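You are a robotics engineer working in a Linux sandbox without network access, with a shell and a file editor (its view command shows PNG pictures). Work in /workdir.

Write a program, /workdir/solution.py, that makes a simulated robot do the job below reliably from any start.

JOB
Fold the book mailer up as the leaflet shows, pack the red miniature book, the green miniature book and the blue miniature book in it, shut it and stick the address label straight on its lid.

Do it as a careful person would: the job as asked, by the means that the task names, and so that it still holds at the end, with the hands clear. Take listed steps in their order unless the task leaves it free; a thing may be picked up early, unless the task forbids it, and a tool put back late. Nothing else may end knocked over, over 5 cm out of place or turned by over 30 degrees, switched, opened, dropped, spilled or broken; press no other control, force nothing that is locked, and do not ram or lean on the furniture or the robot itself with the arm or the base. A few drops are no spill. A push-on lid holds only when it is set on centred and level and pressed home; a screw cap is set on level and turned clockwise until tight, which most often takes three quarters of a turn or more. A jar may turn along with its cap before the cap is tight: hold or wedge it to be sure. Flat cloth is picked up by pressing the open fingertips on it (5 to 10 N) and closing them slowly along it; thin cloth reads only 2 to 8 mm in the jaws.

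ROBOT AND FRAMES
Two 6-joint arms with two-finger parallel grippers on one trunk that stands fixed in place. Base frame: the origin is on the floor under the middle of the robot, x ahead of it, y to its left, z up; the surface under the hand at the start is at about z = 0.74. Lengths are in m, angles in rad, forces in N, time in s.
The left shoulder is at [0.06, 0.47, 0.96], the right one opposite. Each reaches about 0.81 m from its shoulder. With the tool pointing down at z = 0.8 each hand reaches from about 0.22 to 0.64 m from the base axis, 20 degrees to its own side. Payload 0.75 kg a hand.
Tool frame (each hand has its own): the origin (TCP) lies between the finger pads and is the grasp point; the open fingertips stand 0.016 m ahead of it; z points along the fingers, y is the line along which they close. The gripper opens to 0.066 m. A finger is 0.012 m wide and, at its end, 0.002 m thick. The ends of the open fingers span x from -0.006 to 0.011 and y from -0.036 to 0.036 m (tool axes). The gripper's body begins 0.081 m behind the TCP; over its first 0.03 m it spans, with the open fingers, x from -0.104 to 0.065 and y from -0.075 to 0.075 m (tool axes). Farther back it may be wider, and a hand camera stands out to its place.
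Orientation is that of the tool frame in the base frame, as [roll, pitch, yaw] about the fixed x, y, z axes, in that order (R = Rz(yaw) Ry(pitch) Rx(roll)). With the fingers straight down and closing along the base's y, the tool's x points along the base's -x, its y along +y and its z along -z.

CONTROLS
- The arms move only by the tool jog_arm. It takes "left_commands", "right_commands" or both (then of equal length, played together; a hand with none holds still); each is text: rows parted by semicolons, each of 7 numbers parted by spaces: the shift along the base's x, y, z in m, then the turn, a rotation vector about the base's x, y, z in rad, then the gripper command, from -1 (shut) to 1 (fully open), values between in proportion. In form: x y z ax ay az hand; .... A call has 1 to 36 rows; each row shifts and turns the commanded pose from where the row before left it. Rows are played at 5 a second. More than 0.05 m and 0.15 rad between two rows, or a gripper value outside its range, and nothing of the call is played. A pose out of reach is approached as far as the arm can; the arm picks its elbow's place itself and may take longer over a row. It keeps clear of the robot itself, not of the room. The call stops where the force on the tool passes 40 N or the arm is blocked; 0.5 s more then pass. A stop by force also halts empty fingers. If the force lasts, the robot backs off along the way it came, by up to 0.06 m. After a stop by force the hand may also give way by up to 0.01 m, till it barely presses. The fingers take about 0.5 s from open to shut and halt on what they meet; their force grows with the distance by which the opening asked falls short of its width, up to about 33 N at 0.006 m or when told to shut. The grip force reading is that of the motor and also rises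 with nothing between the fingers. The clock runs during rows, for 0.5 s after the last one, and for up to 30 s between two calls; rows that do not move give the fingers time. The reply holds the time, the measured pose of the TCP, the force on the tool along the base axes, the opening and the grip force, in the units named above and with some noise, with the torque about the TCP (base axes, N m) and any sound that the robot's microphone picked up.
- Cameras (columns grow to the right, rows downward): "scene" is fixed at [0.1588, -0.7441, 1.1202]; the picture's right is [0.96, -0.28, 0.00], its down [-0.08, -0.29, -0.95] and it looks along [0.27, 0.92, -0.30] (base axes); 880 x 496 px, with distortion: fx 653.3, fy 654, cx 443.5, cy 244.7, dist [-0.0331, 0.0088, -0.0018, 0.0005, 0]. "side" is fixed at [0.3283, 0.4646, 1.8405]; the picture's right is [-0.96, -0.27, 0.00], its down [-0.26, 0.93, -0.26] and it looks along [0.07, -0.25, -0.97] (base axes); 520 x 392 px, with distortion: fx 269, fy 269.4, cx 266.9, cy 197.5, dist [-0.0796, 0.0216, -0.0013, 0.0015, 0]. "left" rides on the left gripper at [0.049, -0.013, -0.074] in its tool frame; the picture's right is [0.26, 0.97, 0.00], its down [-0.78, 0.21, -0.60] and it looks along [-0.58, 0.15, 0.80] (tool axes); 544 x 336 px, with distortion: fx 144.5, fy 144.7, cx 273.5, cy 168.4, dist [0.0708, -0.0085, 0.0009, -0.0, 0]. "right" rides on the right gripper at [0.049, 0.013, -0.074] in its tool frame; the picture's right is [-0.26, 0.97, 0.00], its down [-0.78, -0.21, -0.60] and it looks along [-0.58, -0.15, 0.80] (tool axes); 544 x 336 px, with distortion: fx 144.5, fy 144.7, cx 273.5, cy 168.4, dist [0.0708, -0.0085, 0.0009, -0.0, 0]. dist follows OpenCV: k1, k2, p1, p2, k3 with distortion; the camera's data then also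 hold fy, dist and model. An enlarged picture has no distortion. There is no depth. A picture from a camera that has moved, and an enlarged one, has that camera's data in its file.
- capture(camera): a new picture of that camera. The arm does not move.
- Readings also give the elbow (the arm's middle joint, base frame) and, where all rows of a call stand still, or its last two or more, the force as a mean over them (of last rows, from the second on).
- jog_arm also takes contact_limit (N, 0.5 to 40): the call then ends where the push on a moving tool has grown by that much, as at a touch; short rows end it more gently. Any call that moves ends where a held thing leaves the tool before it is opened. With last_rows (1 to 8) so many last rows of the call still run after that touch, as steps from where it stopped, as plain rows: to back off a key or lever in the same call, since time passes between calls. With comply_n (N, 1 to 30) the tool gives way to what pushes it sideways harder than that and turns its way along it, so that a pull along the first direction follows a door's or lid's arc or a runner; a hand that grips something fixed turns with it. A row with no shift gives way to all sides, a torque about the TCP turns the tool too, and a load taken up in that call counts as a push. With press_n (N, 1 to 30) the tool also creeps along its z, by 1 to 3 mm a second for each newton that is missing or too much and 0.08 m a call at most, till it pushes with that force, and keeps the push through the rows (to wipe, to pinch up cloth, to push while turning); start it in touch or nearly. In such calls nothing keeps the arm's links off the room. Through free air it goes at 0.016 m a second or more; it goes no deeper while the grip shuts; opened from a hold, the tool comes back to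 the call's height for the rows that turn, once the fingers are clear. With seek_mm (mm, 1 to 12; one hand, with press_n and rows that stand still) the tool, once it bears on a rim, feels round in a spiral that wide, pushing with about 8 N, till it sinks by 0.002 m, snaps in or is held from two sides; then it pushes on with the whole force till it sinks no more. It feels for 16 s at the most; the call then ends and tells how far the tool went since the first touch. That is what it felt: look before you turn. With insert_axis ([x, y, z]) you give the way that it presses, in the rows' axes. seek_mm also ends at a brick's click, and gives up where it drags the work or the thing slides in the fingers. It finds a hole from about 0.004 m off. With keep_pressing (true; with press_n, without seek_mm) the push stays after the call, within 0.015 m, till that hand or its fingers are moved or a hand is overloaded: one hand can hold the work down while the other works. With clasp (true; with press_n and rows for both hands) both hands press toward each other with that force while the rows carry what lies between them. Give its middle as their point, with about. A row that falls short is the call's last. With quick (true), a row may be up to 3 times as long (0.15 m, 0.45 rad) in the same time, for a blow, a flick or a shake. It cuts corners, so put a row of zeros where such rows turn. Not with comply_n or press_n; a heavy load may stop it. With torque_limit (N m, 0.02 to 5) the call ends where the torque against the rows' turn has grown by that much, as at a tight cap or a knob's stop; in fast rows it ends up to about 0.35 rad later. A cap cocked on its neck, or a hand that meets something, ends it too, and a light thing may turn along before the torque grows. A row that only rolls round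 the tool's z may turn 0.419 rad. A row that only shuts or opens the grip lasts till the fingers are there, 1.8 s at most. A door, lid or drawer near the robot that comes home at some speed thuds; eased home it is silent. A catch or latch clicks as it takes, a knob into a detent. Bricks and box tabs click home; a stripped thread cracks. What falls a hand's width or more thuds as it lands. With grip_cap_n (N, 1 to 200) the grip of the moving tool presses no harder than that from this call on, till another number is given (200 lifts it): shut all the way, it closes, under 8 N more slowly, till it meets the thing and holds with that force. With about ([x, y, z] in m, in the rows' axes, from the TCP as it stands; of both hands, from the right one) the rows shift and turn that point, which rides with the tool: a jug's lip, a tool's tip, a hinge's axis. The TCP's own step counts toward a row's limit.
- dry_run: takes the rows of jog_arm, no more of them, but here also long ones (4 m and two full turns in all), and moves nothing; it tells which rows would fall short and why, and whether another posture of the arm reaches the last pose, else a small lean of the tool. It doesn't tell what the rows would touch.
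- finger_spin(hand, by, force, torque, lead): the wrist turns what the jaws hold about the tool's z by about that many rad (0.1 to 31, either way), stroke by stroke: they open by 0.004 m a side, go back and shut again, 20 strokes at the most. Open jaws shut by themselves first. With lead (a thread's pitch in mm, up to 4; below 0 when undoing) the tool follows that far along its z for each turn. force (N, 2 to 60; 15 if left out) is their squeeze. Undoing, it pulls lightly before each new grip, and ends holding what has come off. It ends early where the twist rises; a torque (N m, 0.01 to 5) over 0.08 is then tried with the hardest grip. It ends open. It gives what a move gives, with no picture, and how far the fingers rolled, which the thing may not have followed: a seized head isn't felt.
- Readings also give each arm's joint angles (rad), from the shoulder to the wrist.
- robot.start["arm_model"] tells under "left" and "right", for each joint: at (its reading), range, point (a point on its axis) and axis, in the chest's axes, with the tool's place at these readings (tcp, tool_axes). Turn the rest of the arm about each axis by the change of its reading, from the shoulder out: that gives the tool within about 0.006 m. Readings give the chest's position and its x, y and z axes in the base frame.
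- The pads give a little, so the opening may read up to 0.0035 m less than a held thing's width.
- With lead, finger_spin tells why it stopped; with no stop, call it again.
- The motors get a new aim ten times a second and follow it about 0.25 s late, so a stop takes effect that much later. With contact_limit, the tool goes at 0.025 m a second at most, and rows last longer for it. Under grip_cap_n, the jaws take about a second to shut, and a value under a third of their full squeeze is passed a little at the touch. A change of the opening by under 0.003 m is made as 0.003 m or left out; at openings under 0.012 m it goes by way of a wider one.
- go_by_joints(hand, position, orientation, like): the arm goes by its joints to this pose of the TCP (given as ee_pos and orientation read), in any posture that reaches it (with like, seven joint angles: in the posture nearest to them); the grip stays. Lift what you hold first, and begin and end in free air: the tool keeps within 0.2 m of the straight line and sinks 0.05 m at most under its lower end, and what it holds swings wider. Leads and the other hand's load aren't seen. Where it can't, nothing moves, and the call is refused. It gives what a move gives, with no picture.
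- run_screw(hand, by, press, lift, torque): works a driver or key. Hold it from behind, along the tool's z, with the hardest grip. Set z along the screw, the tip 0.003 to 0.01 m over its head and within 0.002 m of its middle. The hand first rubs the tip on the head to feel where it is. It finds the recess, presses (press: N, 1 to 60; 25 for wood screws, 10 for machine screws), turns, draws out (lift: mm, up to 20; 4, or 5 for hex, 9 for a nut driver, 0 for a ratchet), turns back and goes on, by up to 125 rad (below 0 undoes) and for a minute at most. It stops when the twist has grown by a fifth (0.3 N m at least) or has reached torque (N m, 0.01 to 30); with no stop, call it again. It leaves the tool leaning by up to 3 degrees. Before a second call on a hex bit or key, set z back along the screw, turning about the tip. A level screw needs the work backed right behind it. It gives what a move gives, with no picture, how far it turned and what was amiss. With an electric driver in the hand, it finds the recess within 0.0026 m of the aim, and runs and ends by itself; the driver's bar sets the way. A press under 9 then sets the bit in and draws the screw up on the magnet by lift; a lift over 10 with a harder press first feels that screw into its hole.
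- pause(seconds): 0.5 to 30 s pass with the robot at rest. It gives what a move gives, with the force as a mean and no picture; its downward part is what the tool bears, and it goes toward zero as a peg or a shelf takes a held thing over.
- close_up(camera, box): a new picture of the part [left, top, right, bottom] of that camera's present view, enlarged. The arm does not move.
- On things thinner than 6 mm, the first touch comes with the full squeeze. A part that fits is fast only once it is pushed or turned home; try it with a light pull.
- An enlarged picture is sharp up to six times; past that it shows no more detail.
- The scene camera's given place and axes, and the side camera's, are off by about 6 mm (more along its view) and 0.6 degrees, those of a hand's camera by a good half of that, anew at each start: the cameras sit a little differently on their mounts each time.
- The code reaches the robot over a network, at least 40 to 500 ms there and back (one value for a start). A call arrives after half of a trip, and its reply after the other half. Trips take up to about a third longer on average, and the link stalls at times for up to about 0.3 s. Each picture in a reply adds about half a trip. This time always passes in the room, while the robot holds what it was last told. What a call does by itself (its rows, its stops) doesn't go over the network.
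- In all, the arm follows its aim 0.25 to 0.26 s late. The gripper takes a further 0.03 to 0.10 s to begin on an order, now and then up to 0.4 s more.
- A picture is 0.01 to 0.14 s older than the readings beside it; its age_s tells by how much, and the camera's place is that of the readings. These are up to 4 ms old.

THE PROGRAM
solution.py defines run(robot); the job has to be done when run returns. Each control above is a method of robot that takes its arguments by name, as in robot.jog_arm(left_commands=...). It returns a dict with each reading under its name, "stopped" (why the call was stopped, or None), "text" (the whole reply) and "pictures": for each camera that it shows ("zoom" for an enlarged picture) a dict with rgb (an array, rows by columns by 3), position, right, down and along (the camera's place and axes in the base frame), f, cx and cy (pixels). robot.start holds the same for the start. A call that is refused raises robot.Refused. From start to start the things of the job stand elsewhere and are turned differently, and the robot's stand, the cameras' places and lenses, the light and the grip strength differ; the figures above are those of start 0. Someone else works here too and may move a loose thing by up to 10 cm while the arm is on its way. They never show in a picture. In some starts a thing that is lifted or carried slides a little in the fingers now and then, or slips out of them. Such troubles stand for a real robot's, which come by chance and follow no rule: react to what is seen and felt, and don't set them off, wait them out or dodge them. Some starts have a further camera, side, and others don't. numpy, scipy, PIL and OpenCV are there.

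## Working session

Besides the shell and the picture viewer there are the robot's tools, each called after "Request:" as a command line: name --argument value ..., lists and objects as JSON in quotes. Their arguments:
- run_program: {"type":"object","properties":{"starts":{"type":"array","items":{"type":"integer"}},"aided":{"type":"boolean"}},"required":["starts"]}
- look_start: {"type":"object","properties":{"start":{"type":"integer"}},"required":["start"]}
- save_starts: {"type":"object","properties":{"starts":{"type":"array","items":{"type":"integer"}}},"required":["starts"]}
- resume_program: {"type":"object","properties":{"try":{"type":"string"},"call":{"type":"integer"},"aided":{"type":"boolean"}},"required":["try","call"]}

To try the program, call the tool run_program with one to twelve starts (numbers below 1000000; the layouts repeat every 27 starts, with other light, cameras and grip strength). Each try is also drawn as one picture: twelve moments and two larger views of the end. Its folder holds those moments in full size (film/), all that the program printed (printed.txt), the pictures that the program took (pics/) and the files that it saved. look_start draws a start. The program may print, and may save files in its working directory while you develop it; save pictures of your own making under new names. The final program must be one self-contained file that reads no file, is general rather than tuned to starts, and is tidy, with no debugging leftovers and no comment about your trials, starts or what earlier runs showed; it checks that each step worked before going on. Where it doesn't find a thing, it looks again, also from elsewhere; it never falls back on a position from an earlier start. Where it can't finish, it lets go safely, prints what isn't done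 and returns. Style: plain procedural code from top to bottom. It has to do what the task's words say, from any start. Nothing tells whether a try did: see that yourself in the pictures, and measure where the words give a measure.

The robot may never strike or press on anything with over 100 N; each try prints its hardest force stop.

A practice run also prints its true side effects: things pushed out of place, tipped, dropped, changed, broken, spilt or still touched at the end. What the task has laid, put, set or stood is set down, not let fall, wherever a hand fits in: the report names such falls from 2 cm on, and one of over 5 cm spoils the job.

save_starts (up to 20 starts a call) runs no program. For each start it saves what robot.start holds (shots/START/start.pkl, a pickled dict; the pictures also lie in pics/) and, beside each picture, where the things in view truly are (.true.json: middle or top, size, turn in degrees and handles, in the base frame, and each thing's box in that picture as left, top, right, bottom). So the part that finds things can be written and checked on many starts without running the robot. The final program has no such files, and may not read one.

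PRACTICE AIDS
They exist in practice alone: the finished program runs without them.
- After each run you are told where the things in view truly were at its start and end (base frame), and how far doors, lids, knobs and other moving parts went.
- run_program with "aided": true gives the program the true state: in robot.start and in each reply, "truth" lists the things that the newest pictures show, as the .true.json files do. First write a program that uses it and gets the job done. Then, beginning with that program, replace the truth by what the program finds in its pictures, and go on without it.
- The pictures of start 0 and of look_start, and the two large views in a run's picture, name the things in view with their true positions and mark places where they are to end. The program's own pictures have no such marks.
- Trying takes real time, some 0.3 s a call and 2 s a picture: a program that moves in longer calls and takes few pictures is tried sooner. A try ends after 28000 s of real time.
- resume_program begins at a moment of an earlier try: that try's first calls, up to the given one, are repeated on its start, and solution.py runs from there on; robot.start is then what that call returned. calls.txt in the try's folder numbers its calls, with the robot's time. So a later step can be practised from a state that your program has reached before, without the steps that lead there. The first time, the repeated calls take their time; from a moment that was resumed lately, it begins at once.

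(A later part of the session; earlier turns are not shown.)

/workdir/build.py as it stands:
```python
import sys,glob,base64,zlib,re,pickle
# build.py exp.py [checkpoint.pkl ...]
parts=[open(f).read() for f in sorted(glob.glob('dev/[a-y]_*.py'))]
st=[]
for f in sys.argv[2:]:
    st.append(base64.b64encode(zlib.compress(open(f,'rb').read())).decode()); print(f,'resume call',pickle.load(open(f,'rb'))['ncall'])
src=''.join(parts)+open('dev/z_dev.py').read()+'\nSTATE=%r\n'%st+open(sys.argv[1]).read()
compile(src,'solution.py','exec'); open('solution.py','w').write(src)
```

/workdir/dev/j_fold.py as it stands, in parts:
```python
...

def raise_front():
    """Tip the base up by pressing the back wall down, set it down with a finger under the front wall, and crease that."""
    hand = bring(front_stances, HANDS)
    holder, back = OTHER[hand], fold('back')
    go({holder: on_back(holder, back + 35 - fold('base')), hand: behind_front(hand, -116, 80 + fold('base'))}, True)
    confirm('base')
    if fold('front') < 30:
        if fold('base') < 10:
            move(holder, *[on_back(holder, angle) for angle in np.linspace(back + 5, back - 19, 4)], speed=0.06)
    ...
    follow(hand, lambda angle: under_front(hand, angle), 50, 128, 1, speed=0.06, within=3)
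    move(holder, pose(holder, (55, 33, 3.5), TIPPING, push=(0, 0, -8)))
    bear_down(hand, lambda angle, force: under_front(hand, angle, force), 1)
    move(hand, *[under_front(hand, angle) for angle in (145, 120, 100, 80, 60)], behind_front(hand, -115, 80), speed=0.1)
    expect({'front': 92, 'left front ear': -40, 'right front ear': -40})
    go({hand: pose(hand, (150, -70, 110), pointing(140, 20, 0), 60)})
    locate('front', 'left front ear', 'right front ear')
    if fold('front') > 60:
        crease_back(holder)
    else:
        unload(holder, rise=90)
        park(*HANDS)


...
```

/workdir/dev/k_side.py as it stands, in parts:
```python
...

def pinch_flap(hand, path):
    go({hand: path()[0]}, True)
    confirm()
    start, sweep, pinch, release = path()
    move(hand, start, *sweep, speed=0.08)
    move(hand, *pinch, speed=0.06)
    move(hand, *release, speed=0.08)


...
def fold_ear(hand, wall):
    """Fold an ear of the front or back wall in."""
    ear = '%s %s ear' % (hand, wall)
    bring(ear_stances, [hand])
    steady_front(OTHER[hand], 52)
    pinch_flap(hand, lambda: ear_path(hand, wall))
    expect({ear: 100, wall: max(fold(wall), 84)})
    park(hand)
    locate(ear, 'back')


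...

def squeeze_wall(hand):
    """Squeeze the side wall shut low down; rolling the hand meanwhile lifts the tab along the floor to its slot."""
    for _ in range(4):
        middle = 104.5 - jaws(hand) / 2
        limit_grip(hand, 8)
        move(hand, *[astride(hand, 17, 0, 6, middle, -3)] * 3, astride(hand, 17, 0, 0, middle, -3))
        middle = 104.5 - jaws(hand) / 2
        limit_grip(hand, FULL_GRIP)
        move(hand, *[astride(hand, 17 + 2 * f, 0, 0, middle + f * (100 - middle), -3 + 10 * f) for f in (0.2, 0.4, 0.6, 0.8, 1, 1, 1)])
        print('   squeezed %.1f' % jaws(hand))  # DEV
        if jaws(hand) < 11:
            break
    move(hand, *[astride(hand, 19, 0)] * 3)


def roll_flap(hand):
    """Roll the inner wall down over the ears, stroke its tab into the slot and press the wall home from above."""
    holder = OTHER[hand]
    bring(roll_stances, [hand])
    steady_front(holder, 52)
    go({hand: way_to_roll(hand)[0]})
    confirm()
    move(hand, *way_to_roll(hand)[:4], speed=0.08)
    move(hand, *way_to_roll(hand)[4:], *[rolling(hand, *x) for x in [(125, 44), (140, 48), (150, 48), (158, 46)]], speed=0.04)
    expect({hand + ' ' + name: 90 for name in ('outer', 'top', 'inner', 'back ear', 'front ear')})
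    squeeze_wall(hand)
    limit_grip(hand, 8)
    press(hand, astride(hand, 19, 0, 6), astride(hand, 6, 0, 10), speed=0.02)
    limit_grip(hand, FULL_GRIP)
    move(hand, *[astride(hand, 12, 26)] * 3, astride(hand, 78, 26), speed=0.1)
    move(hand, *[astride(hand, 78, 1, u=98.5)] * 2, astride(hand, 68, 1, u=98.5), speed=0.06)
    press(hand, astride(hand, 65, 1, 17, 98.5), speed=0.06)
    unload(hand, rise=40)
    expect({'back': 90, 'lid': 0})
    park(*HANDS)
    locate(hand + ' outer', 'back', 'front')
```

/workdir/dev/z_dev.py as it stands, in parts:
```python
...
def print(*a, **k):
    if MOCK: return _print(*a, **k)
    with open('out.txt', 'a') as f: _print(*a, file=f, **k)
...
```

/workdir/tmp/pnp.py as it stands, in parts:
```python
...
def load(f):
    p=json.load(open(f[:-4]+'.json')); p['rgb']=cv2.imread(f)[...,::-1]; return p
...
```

```bash
cd /workdir && cut -c1-190 runs/084_start0/out.txt | grep -v TEXT | sed 's/raise_front/rf/; s/crease_back/cb/; s/pinch_flap/pf/; s/steady_front/sf/' | sed -n 1,130p
```

```text
>> raise the front wall [83, 127s] 334,48,-93 B=34 LW=8
   plan front_stances right 13 [400.  50. -90.]
  84 slide:1260 box -0,-0,-0 B=33 | l [137, 19, 20] g0.0 F[6, -7, 4]
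  86 slide:1260 box -0,-0,0 B=34 | r [136, 18, 19] g0.0 F[9, -5, 4]
  88 slide:1260 box -0,-0,0 B=34 | l [135, 20, 19] g0.0 F[4, -4, 4] | r [134, 20, 20] g0.0 F[9, -7, 3]
  90 slide:1260 box -0,-0,0 B=34 | l [133, 21, 22] g0.0 F[-3, 4, -7]
  92 slide:1260 box -0,-0,0 B=34 | l [134, 20, 21] g0.0 F[-2, 1, 4] | r [136, 21, 20] g0.0 F[8, -7, 2]
  96 together:1257 box 0,-0,-0 B=33 | l [135, 18, 3] g0.0 F[1, -2, 11] | r [135, 22, 3] g0.0 F[1, -1, 13]
  98 together:1257 box -6,60,1 B=31 | l [139, 78, 2] g0.0 F[6, -11, 12] | r [125, 90, 3] g0.0 F[11, -13, 13]
  100 slide:1268 box -1,-4,-1 B=31 | l [132, 20, 32] g0.0 F[-2, 2, -8] | r [129, 21, 37] g0.0 F[-6, 7, -6]
   plan front_stances right 12 None
  104 rf:1432 box -0,-0,0 B=30 | l [65, 65, 40] g0.0 F[3, -8, 2]
  106 rf:1432 box -0,-0,-0 B=30 | r [28, -90, 100] g66.0 F[15, -2, 2]
  108 rf:1432 box -0,-0,-0 B=30 | l [65, 65, 40] g0.0 F[4, -8, 4]
  110 rf:1432 box -0,-0,-0 B=30 | l [65, 65, 41] g0.0 F[2, -4, 4] | r [28, -90, 101] g66.0 F[-18, 3, -5]
  112 rf:1432 box -0,-0,-0 B=30 | l [65, 65, 40] g0.0 F[2, -4, 3]
  116 rf:1436 box 0,1,-0 B=31 tilt=31 | l [64, 92, 11] g0.0 F[5, -13, 3]
  118 rf:1437 box 0,1,-0 B=31 tilt=24 | r [30, -66, 24] g66.0 F[13, -4, 5]
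  120 rf:1438 box 0,1,-0 B=31 tilt=24 | l [68, 84, 24] g0.0 F[-7, 15, -7]
  122 rf:1441 box 0,1,-0 B=31 tilt=24 | l [57, -1, 29] g0.0 F[0, 2, 4]
  124 hold:1314 box 3,8,3 B=31 F=9 | l [55, 1, 4] g0.0 F[7, -7, 12]
  126 hold:1316 box 3,9,3 B=31 F=12 | l [55, 1, 2] g0.0 F[2, 1, 26]
  130 rf:1445 box 0,1,1 B=31 F=80 | r [22, -33, 69] g66.0 F[14, -11, 5]
  132 rf:1445 box 0,1,1 B=31 F=104 | r [20, -15, 65] g66.0 F[14, -10, 4]
  134 rf:1446 box 0,1,1 B=31 F=52 | r [27, -61, 58] g66.0 F[-3, 0, 4]
  136 rf:1447 box 0,1,1 B=31 F=52 | l [58, -3, 13] g0.0 F[-8, 9, -8]
  138 hold:1314 box 1,2,1 B=31 F=51 | l [56, 31, 2] g0.0 F[6, -9, 10]
  140 hold:1316 box 1,3,1 B=31 F=51 | l [56, 32, 2] g0.0 F[2, -2, 26]
  142 rf:1449 box 1,3,1 B=31 F=109 | r [22, -10, 62] g66.0 F[14, -10, 5]
  144 rf:1449 box 1,3,1 B=31 F=127 | r [20, 1, 54] g66.0 F[12, -10, 6]
  146 rf:1450 box 2,3,1 B=31 F=128 | l [56, 32, 2] g0.0 F[7, -10, 15]
  148 bear_down:1422 box 2,3,1 B=31 F=127 | r [21, 1, 53] g65.8 F[-13, 4, -3]
   bear 140 4 [ 23.4 -25.   32.9] [30.  -4.2 19.4]
  150 bear_down:1422 box 2,3,1 B=31 F=136 | r [23, 2, 47] g65.4 F[4, -6, 11]
   bear 146 8 [ 25.  -23.6  26.1] [30.  -4.2 19.4]
  152 bear_down:1422 box 2,3,1 B=31 F=142 LFE=-14 | r [23, 4, 44] g64.9 F[9, -8, 17]
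   bear 152 10 [ 25.  -21.4  23.6] [30.  -4.2 19.4]
  154 bear_down:1422 box 2,3,1 B=31 F=147 LFE=-28 | r [22, 7, 41] g64.9 F[13, -11, 22]
   bear 158 11 [ 24.7 -19.2  20.8] [30.  -4.2 19.4]
  156 bear_down:1422 box 2,3,1 B=31 F=153 LFE=-50 | r [22, 8, 39] g64.7 F[13, -12, 24]
   bear 162 12 [ 24.7 -17.4  18. ] [30.  -4.2 19.4]
  158 bear_down:1422 box 2,3,1 B=31 F=160 LFE=-74 | r [22, 10, 34] g64.6 F[11, -10, 24]
   bear 164 14 [ 24.8 -15.7  13.9] [30.  -4.2 19.4]
  160 rf:1452 box 2,5,2 B=31 F=91 LFE=-36 | r [26, -90, 101] g66.0 F[-15, 5, -6]
  162 rf:1454 box 2,5,2 B=31 F=91 LFE=-36 | r [149, -70, 111] g60.1 F[-11, 8, -3]
  167 cb:1470 box -0,0,0 B=31 F=91 LFE=-36 | r [197, -1, 88] g60.1 F[7, -11, 0]
  169 hold:1314 box -0,0,0 B=31 F=91 LFE=-36 | r [196, 0, 3] g60.1 F[2, -2, 11]
  171 hold:1316 box -0,0,0 B=31 F=91 LFE=-36 | r [197, 0, 4] g60.2 F[1, -1, 32]
  173 cb:1473 box 0,0,0 B=31 F=91 LFE=-36 | l [57, 32, 89] g0.0 F[0, 1, -7]
  175 cb:1474 box 0,0,0 B=31 F=90 LFE=-36 | l [169, 39, 109] g50.4 F[-4, 11, -5]
  177 cb:1475 box 0,0,0 B=31 F=90 LFE=-36 | l [154, 115, 64] g50.4 F[3, -10, 4]
  179 cb:1475 box 0,0,0 B=31 F=90 LFE=-36 | l [154, 115, 65] g50.4 F[-2, 13, -9]
  181 cb:1475 box 0,0,0 B=31 F=90 LFE=-36 | l [154, 114, 65] g50.4 F[-3, 13, -8]
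   misfit 8
  185 cb:1478 box 1,1,-0 B=34 F=94 LFE=-36 | l [74, 125, 52] g13.9 F[-5, 10, -9]
  187 cb:1479 box -2,-8,2 B=139 F=90 LBE=-3 LFE=-36 | l [89, -25, 50] g21.7 F[5, 2, 12]
  189 cb:1479 box -1,-8,2 B=143 F=91 LBE=-11 LFE=-36 | l [87, -27, 42] g21.8 F[6, 0, 22]
  191 cb:1479 box -1,-8,2 B=146 F=90 LBE=-20 LFE=-36 | l [86, -28, 38] g21.8 F[8, 1, 24]
  193 cb:1480 box -1,-8,2 B=150 F=87 LBE=-33 LFE=-36 L=-4 | r [199, 1, 86] g60.1 F[0, 0, -8]
  195 cb:1481 box 4,-14,4 B=154 F=79 LBE=-48 LFE=-36 L=-6 | r [49, 11, 43] g0.0 F[-3, 3, 4]
  197 bear_down:1422 box 4,-14,4 B=154 F=79 LBE=-50 LFE=-36 L=-6 | r [52, 8, 27] g0.0 F[3, -3, 4]
   bear 140 4 [52.   8.2 26.9] [50.   1.4 20.3]
  199 bear_down:1422 box 4,-14,4 B=154 F=79 LBE=-51 LFE=-36 L=-7 | r [53, 6, 23] g0.0 F[-5, 5, 1]
   bear 146 8 [53.2  6.3 23.2] [50.   1.4 20.3]
  201 bear_down:1422 box 4,-14,4 B=155 F=79 LBE=-55 LFE=-36 L=-9 | r [54, 5, 20] g0.0 F[0, 0, 8]
   bear 152 10 [54.2  5.4 19.7] [50.   1.4 20.3]
  203 bear_down:1422 box 4,-15,4 B=157 F=79 LBE=-60 LFE=-36 L=-12 | r [54, 5, 19] g0.0 F[3, 0, 18]
   bear 158 11 [54.1  4.8 18.5] [50.   1.4 20.3]
  205 bear_down:1422 box 4,-15,4 B=158 F=80 LBE=-65 LFE=-36 L=-15 | r [54, 5, 18] g0.0 F[-3, 4, 20]
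   bear 162 12 [53.8  4.8 17.8] [50.   1.4 20.3]
  207 bear_down:1422 box 4,-15,4 B=160 F=80 LBE=-68 LFE=-36 L=-17 | r [54, 4, 17] g0.0 F[-3, 6, 22]
   bear 164 14 [53.8  4.4 17.1] [50.   1.4 20.3]
  209 bear_down:1422 box 4,-15,4 B=160 F=80 LBE=-70 LFE=-36 L=-18 | r [54, 4, 17] g0.0 F[-3, 6, 21]
   bear 164 14 [53.8  4.3 16.9] [50.   1.4 20.3]
  211 bear_down:1422 box 4,-15,4 B=160 F=80 LBE=-71 LFE=-36 L=-18 | r [54, 4, 17] g0.0 F[-2, 4, 22]
   bear 164 14 [53.7  4.4 16.7] [50.   1.4 20.3]
  213 bear_down:1422 box 4,-15,4 B=160 F=79 LBE=-72 LFE=-36 L=-19 | r [54, 4, 17] g0.0 F[-2, 4, 22]
   bear 164 14 [53.7  4.3 16.6] [50.   1.4 20.3]
  215 bear_down:1422 box 4,-15,4 B=161 F=79 LBE=-72 LFE=-36 L=-19 | r [54, 4, 16] g0.0 F[-1, 4, 22]
   bear 164 14 [53.7  4.1 16.4] [50.   1.4 20.3]
  217 bear_down:1422 box 4,-14,4 B=161 F=80 LBE=-73 LFE=-36 L=-19 | r [54, 4, 16] g0.0 F[-1, 4, 21]
   bear 164 14 [53.7  4.1 16.3] [50.   1.4 20.3]
  219 cb:1483 box 4,-15,4 B=160 F=79 LBE=-72 LFE=-36 L=-18 | r [197, 3, 92] g59.8 F[-9, 12, -5]
  221 hold:1314 box 4,-15,4 B=160 F=78 LBE=-72 LFE=-35 L=-18 | r [197, 3, 4] g60.1 F[2, -2, 13]
  223 hold:1316 box 4,-15,4 B=160 F=79 LBE=-71 LFE=-35 L=-17 | r [197, 3, 4] g59.8 F[-3, 6, 30]
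  225 cb:1485 box 4,-15,4 B=92 F=79 LBE=-41 LFE=-36 L=-7 | l [166, 36, 95] g39.5 F[-4, 10, -8]
  227 cb:1487 box 4,-15,4 B=92 F=78 LBE=-41 LFE=-36 L=-7 | r [198, 3, 64] g59.8 F[0, -1, -8]
  229 park:1160 box 4,-15,4 B=92 F=78 LBE=-41 LFE=-36 L=-6 | l [203, -20, 170] g65.5 F[-3, 10, -3]
  231 park:1160 box 4,-15,4 B=92 F=79 LBE=-41 LFE=-36 L=-6 | r [200, -19, 171] g65.8 F[-6, 12, -2]
>> fold the left back ear in [235, 282s] 395,41,-82 B=92 F=79 LBE=-41 LFE=-36 LW=-21 L=-6 RBE=-41 RFE=-35
   plan ear_stances left 19 [400.  50. -90.]
  236 park:1160 box 0,-0,-0 B=92 F=80 LBE=-41 LFE=-35 L=-7 | l [201, -21, 172] g65.5 F[-4, 9, -2]
  238 sf:1228 box 0,0,-0 B=92 F=79 LBE=-41 LFE=-36 L=-7 | r [53, -65, 87] g43.8 F[8, -8, 3]
  240 sf:1228 box 0,0,-0 B=92 F=79 LBE=-41 LFE=-36 L=-7 | r [52, -64, 88] g43.8 F[-2, 2, -6]
  242 sf:1228 box 0,0,-0 B=92 F=79 LBE=-41 LFE=-36 L=-7 | r [51, -65, 91] g43.8 F[-7, 8, -6]
  244 sf:1228 box 0,0,-0 B=92 F=79 LBE=-41 LFE=-36 L=-7 | r [51, -64, 92] g43.8 F[-10, 12, -4]
  248 sf:1230 box -0,-0,0 B=92 F=79 LBE=-41 LFE=-36 L=-7 | r [56, -53, 32] g43.8 F[7, -9, 4]
  250 sf:1231 box 1,-1,-0 B=90 F=91 LBE=-41 LFE=-36 L=-7 | r [55, -52, 32] g1.8 F[10, -10, 17]
  252 carry:1242 box 1,-1,-0 B=90 F=91 LBE=-41 LFE=-36 L=-7 | l [211, 13, 167] g65.5 F[2, -8, 0]
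  254 carry:1243 box -11,6,-8 B=90 F=90 LBE=-41 LFE=-36 L=-7 | r [37, -52, 32] g1.8 F[0, 1, 15]
   plan ear_stances left 21 None
  258 pf:1519 box -0,0,-0 B=90 F=90 LBE=-41 LFE=-36 L=-6 | l [169, 109, 68] g12.3 F[1, -11, 3]
  260 pf:1519 box -0,0,0 B=90 F=90 LBE=-41 LFE=-36 L=-6 | l [169, 112, 70] g12.3 F[2, -10, 4]
  262 pf:1519 box -0,0,0 B=90 F=90 LBE=-41 LFE=-36 L=-6 | l [168, 110, 69] g12.3 F[0, 0, 4]
  264 pf:1519 box -0,0,0 B=90 F=90 LBE=-41 LFE=-36 L=-6 | l [169, 110, 67] g12.3 F[1, -9, 3]
  268 pf:1522 box -1,-2,1 B=107 F=90 LBE=12 LFE=-36 L=-9 | l [109, 77, 38] g65.3 F[9, -3, 9]
  270 pf:1523 box -1,-2,1 B=104 F=90 LBE=10 LFE=-36 L=-7 | l [90, 54, 35] g0.0 F[4, -7, 5]
  272 pf:1524 box -6,-9,4 B=97 F=89 LFE=-36 L=-7 | l [160, 27, 79] g56.0 F[-2, 9, -8]
  274 park:1160 box -6,-8,3 B=97 F=89 LBE=100 LFE=-36 L=-8 | l [201, -18, 172] g66.0 F[-1, 11, -2]
>> fold the left front ear in [278, 327s] 391,58,-86 B=97 F=89 LBE=100 LFE=-36 LW=-21 L=-8 RBE=-41 RFE=-35
   plan ear_stances left 20 [390.  60. -90.]
  279 carry:1242 box -0,0,-0 B=97 F=89 LBE=100 LFE=-36 L=-8 | l [203, -8, 171] g66.0 F[-3, 8, -4]
  281 carry:1243 box -2,-3,-3 B=95 F=90 LBE=100 LFE=-36 L=-8 | r [49, -57, 32] g1.8 F[-2, 3, 17]
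   plan ear_stances left 18 None
  285 pf:1519 box -0,-0,0 B=95 F=90 LBE=100 LFE=-35 L=-8 | l [170, -109, 69] g12.2 F[0, 2, 5]
  287 pf:1519 box -0,-0,0 B=95 F=90 LBE=100 LFE=-35 L=-8 | l [168, -109, 70] g12.2 F[2, 1, -8]
  291 pf:1522 box 2,4,-2 B=95 F=90 LFE=117 L=-8 | l [90, -54, 37] g66.0 F[4, -4, 5]
  293 pf:1523 box 2,3,-2 B=94 F=90 LFE=172 L=-8 | l [88, -45, 38] g3.6 F[-1, 6, -7]
  295 pf:1524 box 2,3,-2 B=94 F=90 LFE=101 L=-6 | l [158, -23, 83] g55.5 F[-3, 8, -9]
  297 park:1160 box 2,3,-2 B=94 F=90 LBE=100 LFE=100 L=-8 | l [201, -19, 170] g65.5 F[0, -1, -8]
>> raise the left wall [301, 356s] 392,59,-91 B=94 F=90 LBE=100 LFE=100 LW=-21 L=-8 RBE=-41 RFE=-35
   plan raise_stances left 28 None
  302 raise_flap:1572 box -0,0,-0 B=94 F=90 LBE=100 LFE=100 L=-8 | l [221, -28, 106] g65.5 F[1, -1, 2]
  306 raise_flap:1574 box 0,-0,-0 B=92 tilt=14 F=76 LBE=100 LFE=100 L=-6 | r [55, -49, 57] g1.8 F[0, -2, -8]
  308 raise_flap:1575 box 2,2,-0 B=92 tilt=15 F=76 LFE=101 L=-8 | l [194, -24, 22] g65.8 F[5, -6, 4]
  310 raise_flap:1576 box 0,4,-1 B=92 F=90 LFE=101 LI=7 LO=3 LT=8 L=-8 | r [54, -49, 31] g1.8 F[-1, 2, 16]
  312 raise_flap:1577 box 0,4,-1 B=92 F=90 LBE=100 LFE=101 L=-8 | l [43, -26, 114] g65.5 F[0, 2, 5]
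  314 raise_flap:1579 box 0,4,-1 B=92 F=90 LBE=100 LFE=101 L=-8 | l [145, -27, 143] g65.5 F[-5, 9, -4]
  316 park:1160 box 0,4,-1 B=92 F=90 LBE=100 LFE=100 LO=50 LT=26 L=-8 | l [200, -20, 170] g65.5 F[-3, 9, -3]
>> roll the left wall in [319, 380s] 395,59,-92 B=92 F=90 LBE=100 LFE=100 LO=50 LT=26 LW=-21 L=-8 RBE=-38 RFE=-35
```

```bash
cd /workdir && cut -c1-190 runs/084_start0/out.txt | grep -v TEXT | sed 's/roll_flap/rf/; s/squeeze_wall/sq/' | sed -n '131,$p'
```

```text
   plan roll_stances left 19 None
   misfit 23
  320 rf:1639 box -2,1,-0 B=92 F=90 LBE=100 LFE=100 LO=50 LT=-81 L=-8 | l [191, -22, 140] g9.4 F[5, -8, -2]
   misfit 23
  324 rf:1641 box 3,-1,0 B=92 F=90 LFE=101 LT=22 L=-7 | l [105, -22, 85] g28.3 F[5, -7, 2]
  326 rf:1642 box 3,-1,0 B=92 F=90 LFE=101 LT=22 L=-7 | l [90, -18, 29] g27.2 F[-2, 2, -2]
  328 sq:1623 box 3,-1,0 B=92 F=90 LFE=101 LT=22 L=-7 | l [90, -18, 29] g27.2 F[-2, 2, 0]
  330 sq:1624 box 3,-1,0 B=92 F=90 LFE=95 LT=22 L=-7 | l [93, -22, 15] g8.5 F[4, -3, 1]
  332 sq:1626 box 3,-1,0 B=92 F=90 LFE=95 LT=22 L=-7 | l [95, -21, 15] g3.4 F[3, -3, 1]
  334 sq:1627 box 1,-3,1 B=92 F=90 LFE=90 LT=22 L=-8 | l [97, -25, 15] g3.5 F[-12, 11, -13]
   squeezed 3.5
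  336 sq:1631 box 1,-2,1 B=92 F=89 LFE=90 LT=22 L=-4 | l [99, -23, 19] g2.6 F[7, -9, -1]
  338 rf:1645 box 1,-2,1 B=92 F=89 LFE=90 LT=22 L=-4 | l [99, -23, 19] g2.6 F[7, -8, -2]
  340 rf:1646 box 1,-3,1 B=92 F=92 LFE=91 LT=22 L=-7 | l [98, -22, 7] g2.9 F[1, 0, 12]
  342 rf:1647 box 1,-3,1 B=92 F=92 LFE=91 LT=22 L=-7 | l [98, -22, 6] g2.6 F[-1, 0, 10]
  344 rf:1648 box 1,-3,1 B=92 F=90 LFE=91 LI=90 LT=22 L=-7 | l [100, -21, 76] g25.6 F[1, 0, -7]
  346 rf:1649 box 1,-3,1 B=92 F=90 LFE=91 LI=90 LT=22 L=-7 | l [98, -19, 72] g0.0 F[-1, 2, 4]
  348 rf:1650 box 1,-3,1 B=92 F=90 LFE=91 LT=22 L=-7 | l [104, -26, 52] g0.0 F[-1, 1, 4]
  350 rf:1651 box 1,-3,1 B=92 F=90 LFE=91 LI=90 LT=90 L=-7 | l [106, -25, 104] g0.0 F[0, 1, -7]
  352 park:1160 box 1,-3,1 B=92 F=90 LBE=90 LFE=90 LI=90 LO=90 LT=90 L=-8 | l [201, -19, 171] g65.7 F[-2, 11, -2]
  354 park:1158 box 1,-3,1 B=92 F=90 LBE=90 LFE=90 LI=90 LO=90 LT=90 L=-8 | r [57, -58, 29] g39.8 F[-5, 5, 1]
  356 park:1158 box 1,-3,1 B=92 F=90 LBE=90 LFE=90 LI=90 LO=90 LT=90 L=-8 | r [79, -53, 92] g39.8 F[-11, 7, -5]
  358 park:1160 box 1,-3,1 B=92 F=90 LFE=91 LT=22 L=-7 | r [200, -20, 172] g65.8 F[-7, 8, -3]
>> fold the left back ear in #2 [362, 427s] 393,60,-92 B=92 F=90 LFE=91 LT=22 LW=-21 L=-7 RBE=-38 RFE=-35
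cpu 18
```

```bash
cd /workdir && grep -n "def round_flap" -A36 runs/078_start15/solution.py; grep -n "def ear_path" -A4 runs/078_start15/solution.py; sed -n 1,12p runs/084_start0/calls.txt | cut -c1-200; ls runs/084_start0/pics | sed -n '1,3p;$p'
```

```text
1472:def round_flap(hand, way, crease, height, u, out, gap):
1473-    """The pose with one fingertip so far along from a flap's crease and so far out from the mailer's middle."""
1474-    lean = np.interp(u, [-10, 38], [58 + 2 * way, 48])
1475-    return pose(hand, (crease + u, way * out, height), facing(pointing(180, lean)[:, 2], (0, -1, 0)), gap, way)
1476-
1477-
1478-def flap_path(hand, way, wall, crease, height, length):
1479-    """Poses that come up to an upright flap, sweep it round its crease, pinch it flat on its wall, and let go."""
1480-    def at(u, out, gap, above=0):
1481-        return round_flap(hand, way, crease, height + above, u, out, gap)
1482-
1483-    radius = length - 13
1484-    sweep = [at(4 + radius * np.cos(np.radians(a)), wall - radius * np.sin(np.radians(a)), np.interp(a, [0, 80], [30, 66]))
1485-             for a in range(0, 121, 15)]
1486-    pinch = [at(-14, 25, 36)] + [at(-14, min(49.5, 54 - gap), gap) for gap in (20, 10, 0, 0, 0)]
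1487-    release = [at(-12, 52.5 - gap, gap) for gap in (20, 40, length + 9, length + 9)]
1488-    return at(length + 21, wall + 35, 30, 35), [at(length - 9, wall + 33, 30)] + sweep, pinch, release + [drawn_back(release[-1], 85)]
1489-
1490-
1491-def pinch_flap(hand, path):
1492-    go({hand: path()[0]}, True)
1493-    confirm()
1494-    start, sweep, pinch, release = path()
1495-    move(hand, start, *sweep, speed=0.08)
1496-    move(hand, *pinch, speed=0.06)
1497-    move(hand, *release, speed=0.08)
1498-
1499-
1500-def path_stances(hand, path):
1501-    start, sweep, pinch, release = path
1502-    return [(hand, target) for target in (start, *sweep[::3], pinch[-1], release[-1])]
1503-
1504-
1505-def ear_path(hand, wall):
1506-    return flap_path(hand, 1 if wall == 'back' else -1, swung('back', fold(wall), (0, 86, 0))[0][1], 100, 35, 47)
1507-
1508-
1505:def ear_path(hand, wall):
1506-    return flap_path(hand, 1 if wall == 'back' else -1, swung('back', fold(wall), (0, 86, 0))[0][1], 100, 35, 47)
1507-
1508-
1509-def on_inner(raised, bend, d):
1 1.8 s go_by_joints
2 4.0 s go_by_joints
3 4.2 s capture
4 4.4 s capture
5 4.6 s capture
6 4.9 s capture
7 8.6 s jog_arm
8 11.7 s jog_arm
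9 11.9 s capture
10 12.1 s capture
11 14.6 s jog_arm
12 16.9 s jog_arm
103_side.json
103_side.png
105_side.json
402_side.png
```

```bash
cd /workdir
cat dev/g_find.py dev/h_things.py; cat tmp/t2.py; cat lib.py
```

```text
# ---------------------------------------------------------------- finding the mailer, however it is folded

NAMES = list(PANELS)
FOLD_RANGE = {'base': (0, 60), 'back': (0, 120), 'front': (0, 120), 'lid': (-20, 96), 'tuck': (-20, 130)}


def make_view(pic):
    """A picture made ready for fitting the mailer to it."""
    mark_card(pic)
    height, width = pic['card'].shape
    p, R = camera_pose(pic)
    xy = np.stack(np.meshgrid(np.arange(3, width, 7), np.arange(3, height, 7)), -1).reshape(-1, 2)
    depth = arm_depth(pic)
    grain = 2 * MM * pic['f'] / max(np.linalg.norm(box_frame()[0] - p), 0.2)
    slopes = [cv2.Sobel(image, cv2.CV_32F, *order) / 8 for image in (pic['light'] / 0.05, pic['card'] / 0.3) for order in ((1, 0), (0, 1))]
    tensor = [cv2.GaussianBlur(slopes[a] * slopes[b] + slopes[a + 2] * slopes[b + 2], (0, 0), max(grain, 1.2)) for a, b in ((0, 0), (0, 1), (1, 1))]
    return dict(pic=pic, p=p, R=R, depth=depth, grain=max(grain, 1.5), tensor=tensor, rays=rays(pic, xy),
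                card=pic['card'][xy[:, 1], xy[:, 0]], arms=depth[xy[:, 1], xy[:, 0]])


def placed_frames(place, folds):
    """The panels' rotations and shifts in the base frame."""
    o, B = box_frame(place)
    R, t = map(np.array, zip(*panel_frames(folds).values()))
    return B @ R, t @ B.T + o


def cast(frames, origin, directions):
    """For each ray, the distance to the first panel that it meets (9 for none), and that panel."""
    R, t = frames
    start, d = np.einsum('kji,kj->ki', R, origin - t), directions @ R
    reach = -start[:, None, 2] / (d[..., 2] + 1e-12)
    cells = np.clip((start[:, None, :2] + reach[..., None] * d[..., :2]) / MM + 300.5, 0, 600).astype(int)
    reach = np.where((CHART[cells[..., 1], cells[..., 0]] == np.arange(len(R))[:, None]) & (reach > 0), reach, 9)
    return reach.min(0), reach.argmin(0)


def seen_edges(view, frames):
    """The panels' edges that the camera would see: points, panels, pixels, normals, and which lie against the room."""
    pic, p, R = view['pic'], view['p'], view['R']
    axes = frames[0][EDGE_PANEL]
    points, out = (axes @ EDGE[..., None])[..., 0] + frames[1][EDGE_PANEL], (axes @ EDGE_OUT[..., None])[..., 0]
    distance = np.linalg.norm(points - p, axis=1)
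    ray, face = (points - p) / distance[:, None], axes[..., 2]
    aside = unit(cross(cross(out, face), ray))
    aside *= np.sign((aside * out).sum(1))[:, None]
    x = pixels(pic, ray @ R)
    keep = np.flatnonzero((np.abs((ray * face).sum(1)) > 0.12) & (ray @ R[:, 2] > 0.4) & (distance > 0.03)
                          & (sample(view['depth'], x) > distance))
    points, ray, aside, face, distance = points[keep], ray[keep], aside[keep], face[keep], distance[keep]
    inside = cast(frames, p, unit(points - MM * aside - p))[0]
    outside, beyond = cast(frames, p, unit(points + 3.5 * MM * aside - p))
    outline = outside == 9
    apart = (outside > distance + 8 * MM) & (EDGE_BEYOND[keep] < 0) & (beyond != EDGE_PANEL[keep])
    seen = (inside > distance - 7 * MM) & (outline | apart)
    points = points + outline[:, None] * HALF * face * np.sign((face * aside).sum(1))[:, None]
    c = (points[seen] - p) @ R
    x = pixels(pic, c)
    across = unit(pixels(pic, c + cross(aside, ray)[seen] @ R * MM) - x + 1e-9)[:, ::-1] * [-1, 1]
    across *= np.sign(((pixels(pic, c + aside[seen] @ R * MM) - x) * across).sum(1))[:, None]
    return points[seen], EDGE_PANEL[keep][seen], x, across, outline[seen]


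def likeness(views, place, folds, edges=True):
    """How well the mailer so placed and folded covers card and no table, with its edges on those of the pictures."""
    frames, score = placed_frames(place, folds), 0.0
    for view in views:
        covered = cast(frames, view['p'], view['rays'] @ view['R'].T)[0] < view['arms']
        card = view['card'][covered]
        score += np.minimum(card, 0.6 * card).sum() * 49 / (2 * view['grain']) ** 2
        if edges:
            _, _, x, across, _ = seen_edges(view, frames)
            a, b, c = [sample(image, x, np.nan) for image in view['tensor']]
            strength = a * across[:, 0] ** 2 + 2 * b * across[:, 0] * across[:, 1] + c * across[:, 1] ** 2
            score += np.nansum(2 * strength / (strength + a + c - strength + 0.5) - 0.8)
    return score


def shift_search(views, place, folds, steps):
    """Shift and turn the mailer while that makes it match the pictures better; place and score."""
    best = likeness(views, place, folds, False)
    for step in steps:
        moves = [sign * step * MM * np.array(way) for way in ((1, 0, 0), (0, 1, 0), (0, 0, 8)) for sign in (1, -1)]
        for _ in range(8):
            scores = [likeness(views, place + m, folds, False) for m in moves]
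            if max(scores) <= best + 1:
                break
            best, place = max(scores), place + moves[np.argmax(scores)]
    return place, best


def fold_search(views, place, folds, name):
    """The folds with one crease set to the angle that matches the pictures best."""
    tries = [{**folds, name: angle} for angle in np.r_[folds.get(name, 0.0), np.arange(*FOLD_RANGE.get(name, (-24, 125)), 4.0)]]
    if name.endswith('outer'):
        top, inner = name.replace('outer', 'top'), name.replace('outer', 'inner')
        tries += [{**folds, name: a, top: b, inner: c} for a, b, c in [(0, 0, 0), (90, 90, 90)] + [
            (a, b, c) for a in range(35, 80, 10) for b, c in ((10, 0), (35, 0), (40, 25), (50, 45))]]
    return max(tries, key=lambda trial: likeness(views, place, trial) + 3 * (trial is tries[0]))


def edge_fit(views, place, folds, loose, spans):
    """Draw the mailer's edges onto those of the pictures: place, folds, and how much of its outline was found there."""
    spread = np.r_[0.02, 0.02, 0.15, [np.radians(15 if name in loose else 0.01 if name == 'base' else 3) for name in NAMES],
                   ([0.7 * MM] * 3 + [np.radians(0.2)] * 3) * len(views)]
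    start = np.r_[place, np.radians([folds.get(name, 0.0) for name in NAMES]), np.zeros(6 * len(views))]
    x, count = start.copy(), 3 + len(NAMES)
    for span in spans:
        frames = placed_frames(x[:3], dict(zip(NAMES, np.degrees(x[3:count]))))
        hinges = (frames[0] @ np.array([panel['axis'] for panel in PANELS.values()])[..., None])[..., 0]
        pivots = (frames[0] @ np.array([panel['pivot'] for panel in PANELS.values()])[..., None])[..., 0] + frames[1]
        parts = []
        for k, view in enumerate(views):
            own = slice(count + 6 * k, count + 6 * k + 6)
            pic, p, R = view['pic'], view['p'] + x[own][:3], turn(x[own][3:]) @ view['R']
            points, panels, xy, across, outline = seen_edges({**view, 'p': p, 'R': R}, frames)
            reach = int(np.ceil(span * view['grain'] / 2))
            light = edge_profile(pic['light'], xy, across, reach + 0.5)
            card = edge_profile(pic['card'], xy, across, reach + 3)
            step = np.nan_to_num(np.abs(light[:, 2:] - light[:, :-2]) * 100 * (np.minimum(card[:, 12:], card[:, :-12]) > -0.3))
            near = np.exp(-0.5 * np.linspace(-1, 1, step.shape[1]) ** 2)
            miss, strength = strongest(np.where(outline[:, None], outline_drop(pic, xy, across, reach), step) * near, reach)
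            told = outline & (np.abs(card[:, [2 * reach, 2 * reach + 12]]).min(1) > 0.3)
            slope = np.stack([((pixels(pic, (points + e - p) @ R) - xy) * across).sum(1) / 1e-5 for e in np.eye(3) * 1e-5], 1)
            J = np.zeros((len(points), len(x)))
            J[:, :2], J[:, 2] = slope[:, :2], cross(points - [*x[:2], 0], slope)[:, 2]
            J[:, 3:count] = (cross(points[:, None] - pivots, slope[:, None]) * hinges).sum(2) * CARRIES[:, panels].T
            J[:, own] = -np.c_[slope, cross(points - p, slope)]
            scale = np.maximum(np.linalg.norm(slope, axis=1) * MM, 0.7)
            parts.append((J / scale[:, None], miss / scale, (strength > 2) * np.where(outline, 0.5, 0.15), told))
        J, miss, weight, told = map(np.concatenate, zip(*parts))
        step = np.zeros(len(x))
        for part in (1, 0.7, 0.5, 0.4, 0.3):
            w = weight / (1 + ((miss - J @ step) / max(span * part, 1.5)) ** 2) ** 2
            step = np.linalg.solve((J.T * w) @ J + np.diag(spread ** -2), (J.T * w) @ miss - (x - start) / spread ** 2)
        x += step
    found = int((told & (w > 0.12)).sum())
    return x[:3], dict(zip(NAMES, np.degrees(x[3:count]))), found, found / max(told.sum(), 1)


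def fit_mailer(views, place, folds, loose):
    """Place and folds that match the pictures, starting from a guess; also how many outline points agree, and their share."""
    place = shift_search(views, place, folds, (12, 6, 3))[0]
    if loose:
        place = edge_fit(views, place, folds, (), (10, 6, 4))[0]
    for _ in range(2):
        before = folds
        for name in loose:
            folds = fold_search(views, place, folds, name)
        if all(abs(folds[name] - before.get(name, 0)) < 10 for name in loose):
            break
        place = edge_fit(views, shift_search(views, place, folds, (6, 3))[0], folds, (), (8, 5))[0]
    return edge_fit(views, place, folds, loose, (10, 7, 5, 4, 3))


# ---------------------------------------------------------------- finding the books and the label

BOOK = np.array([54.0, 78.0, 16.0])
LABEL = np.array([60.0, 80.0])
BOARD_HEIGHT, FEEDER_HEIGHT = 12 * MM, 75 * MM
COLOURS = ('red', 'green', 'blue')
CORNERS = np.array([(1, 1), (-1, 1), (-1, -1), (1, -1)]) / 2


def of_colour(pic, colour):
    """For each pixel: 1 where it has a book's colour or the label's white, -1 where not, 0 where that cannot be told."""
    bright, warm, yellow = colours(pic)
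    if colour == 'white':
        grey = cv2.GaussianBlur(pic['rgb'].min(2).astype('f4'), (0, 0), 0.7)
        table = np.percentile(grey[(np.abs(warm) < 0.025) & (np.abs(yellow) < 0.03) & (bright > 40)], 70)
        level = np.minimum((grey / table - 1.4) / 0.3, (0.03 - yellow) / 0.04)
    else:
        level = {'red': warm - 0.33, 'green': np.minimum(-0.17 - warm, yellow + 0.15), 'blue': -0.25 - yellow}[colour] / 0.12
    level = cv2.morphologyEx(np.clip(level, -1, 1).astype('f4'), cv2.MORPH_CLOSE, np.ones((5, 5)))
    return level * (arm_depth(pic) > 1) * (bright > 16)


def refine_rectangle(views, size, place, z):
    """Fit a level rectangle closely to views (picture, likeness): its place, and the share of its edge that was seen."""
    corners = CORNERS * size * MM
    edge = np.concatenate([a + np.linspace(0.08, 0.92, 16)[:, None] * (b - a) for a, b in zip(corners, np.roll(corners, -1, 0))])
    out = np.repeat([(0, 1), (-1, 0), (0, -1), (1, 0)], 16, 0)
    distance = np.linalg.norm(np.r_[place[:2], z] - camera_pose(views[0][0])[0])
    steps = np.array([MM, MM, 0.025])

    def contrast(x, width, images):
        halo, (x, y, yaw) = 4 * MM * np.tanh(x[3] / 4), place + x[:3] * steps
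        points = np.stack([edge + (halo - width) * out, edge + (halo + width) * out]) @ about_z(yaw)[:, :2].T + [x, y, z]
        return sum(np.subtract(*sample_at(pic, image, points)) for pic, image in images) / 2

    x = np.zeros(4)
    for width in (4 * MM, 2 * MM):
        blurred = [(pic, cv2.GaussianBlur(image, (0, 0), 0.7 * width * pic['f'] / distance)) for pic, image in views]
        x = minimize(lambda x: -contrast(x, width, blurred).mean(), x, method='Nelder-Mead',
                     options=dict(initial_simplex=x + np.eye(5, 4) * width / MM, xatol=0.05, fatol=1e-4)).x
    return place + x[:3] * steps, np.mean(contrast(x, 5 * MM, views) > 0.4)


def find_rectangle(pics, colour, size, z, middle, reach):
    """Place (x, y, turn) of a level rectangle of a colour within reach of a point, or None."""
    views = [(pic, of_colour(pic, colour)) for pic in pics]
    place, score = find_shape(views, [CORNERS * size * MM], z, np.subtract(middle, reach), np.add(middle, reach), 3 * MM,
                              np.radians(np.arange(-180, 0, 5)))
    place, share = refine_rectangle(views, size, place, z)
    return place if score > 0.6 and share > 0.4 else None
exec(open('/workdir/lib.py').read()); exec(open('dev/z_dev.py').read()); import time,sys
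S.update(pickle.load(open('runs/073_start15/ck_seen.pkl','rb')))
S['tint']={h:np.array([-.005,.115],'f4') for h in ('left','right','scene')}; S['load']={h:NO_LOAD for h in HANDS}
A=pickle.load(open('tmp/shots_all.pkl','rb')); rng=np.random.default_rng(0)
def overlay(view,place,folds,text):
    im=np.clip(view['pic']['rgb'][...,::-1].astype(float)**.7*5.5,0,255).astype('u1')
    pts,pan,x,ac,ol=seen_edges(view,placed_frames(place,folds))
    for a,o in zip(x,ol): cv2.circle(im,tuple((a*4).round().astype(int)),3,(255,0,255) if o else (255,255,0),-1,cv2.LINE_AA,2)
    cv2.putText(im,text,(4,16),0,.5,(0,255,255),1); return cv2.resize(im,(544,336))
ims=[]
for i in (map(int,sys.argv[1:]) if sys.argv[1:] else range(0,81,2)):
    run,pic,(box,folds)=A[i]; h=pic['camera']
    if h not in HANDS: continue
    pic=dict(pic); pic['q']={h:pic['q'],OTHER[h]:np.array([-1.5,0,1.5,0,1,0.])}; pic['gap']={'left':.03,'right':.03}
    S['box']=box; t0=time.time(); v=make_view(pic)
    g=box+rng.normal(size=3)*[.006,.006,.05]; loose=[k for k,a in folds.items() if 20<abs(a) and k in('front','back','lid')][-1:]
    f0={k:a+(rng.normal()*15 if k in loose else 0) for k,a in folds.items()}
    place,f,n,share=fit_mailer([v],g,f0,loose)
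    d={k:f[k]-folds.get(k,0) for k in f}
    print(i,(place-box)*[1000,1000,57.3],n,'%.2f'%share,loose,short({k:a for k,a in d.items() if abs(a)>2.5}),'%.1fs'%(time.time()-t0))
    ims.append(overlay(v,place,f,str(i)))
ims=ims[:12]
while len(ims)%3: ims.append(ims[0]*0)
cv2.imwrite('tmp/a.png',np.vstack([np.hstack(ims[i:i+3]) for i in range(0,len(ims),3)]))
import glob
for _f in sorted(glob.glob('/workdir/dev/[a-y]_*.py')): exec(compile(open(_f).read(),_f,'exec'))
import pickle
np.set_printoptions(precision=1,suppress=True,linewidth=200)
exec(open('/workdir/geo.py').read())
```

```bash
cd /workdir && python3 - <<'E'
import json,glob
for f in sorted(glob.glob('shots/0/pics/*.true.json'))+sorted(glob.glob('shots/15/pics/*.true.json')):
    d=json.load(open(f)); T=d if isinstance(d,list) else d.get('things',d)
    print(f,len(T),[t['name'].replace('book mailer ','') for t in T])
E
ls runs/084_start0/pics | grep -c true; ls runs/084_start0/pics | tail -8
```

```text
shots/0/pics/000_left.true.json 16 ['book mailer', 'miniature book', 'inside', 'miniature book', 'miniature book', 'address label', 'front wall', 'right front ear', 'right outer wall', 'back wall', 'right wall top', 'book board', 'right back ear', 'left front ear', 'left outer wall', 'right inner wall']
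shots/0/pics/000_right.true.json 16 ['book mailer', 'miniature book', 'inside', 'miniature book', 'miniature book', 'address label', 'front wall', 'right front ear', 'right outer wall', 'back wall', 'right wall top', 'book board', 'right back ear', 'left front ear', 'left outer wall', 'right inner wall']
shots/0/pics/000_scene.true.json 16 ['book mailer', 'miniature book', 'inside', 'miniature book', 'miniature book', 'address label', 'front wall', 'right front ear', 'right outer wall', 'back wall', 'right wall top', 'book board', 'right back ear', 'left front ear', 'left outer wall', 'right inner wall']
shots/0/pics/000_side.true.json 16 ['book mailer', 'miniature book', 'inside', 'miniature book', 'miniature book', 'address label', 'front wall', 'right front ear', 'right outer wall', 'back wall', 'right wall top', 'book board', 'right back ear', 'left front ear', 'left outer wall', 'right inner wall']
shots/15/pics/000_left.true.json 16 ['book mailer', 'miniature book', 'inside', 'miniature book', 'miniature book', 'address label', 'back wall', 'right outer wall', 'front wall', 'right back ear', 'right front ear', 'right wall top', 'lid', 'right inner wall', 'right lid wing', 'left outer wall']
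shots/15/pics/000_right.true.json 16 ['book mailer', 'miniature book', 'inside', 'miniature book', 'miniature book', 'address label', 'back wall', 'right outer wall', 'front wall', 'right back ear', 'right front ear', 'right wall top', 'lid', 'right inner wall', 'right lid wing', 'left outer wall']
shots/15/pics/000_scene.true.json 16 ['book mailer', 'miniature book', 'inside', 'miniature book', 'miniature book', 'address label', 'back wall', 'right outer wall', 'front wall', 'right back ear', 'right front ear', 'right wall top', 'lid', 'right inner wall', 'right lid wing', 'left outer wall']
shots/15/pics/000_side.true.json 16 ['book mailer', 'miniature book', 'inside', 'miniature book', 'miniature book', 'address label', 'back wall', 'right outer wall', 'front wall', 'right back ear', 'right front ear', 'right wall top', 'lid', 'right inner wall', 'right lid wing', 'left outer wall']
0
399_side.json
399_side.png
400_zoom.json
400_zoom.png
401_right.json
401_right.png
402_side.json
402_side.png
```

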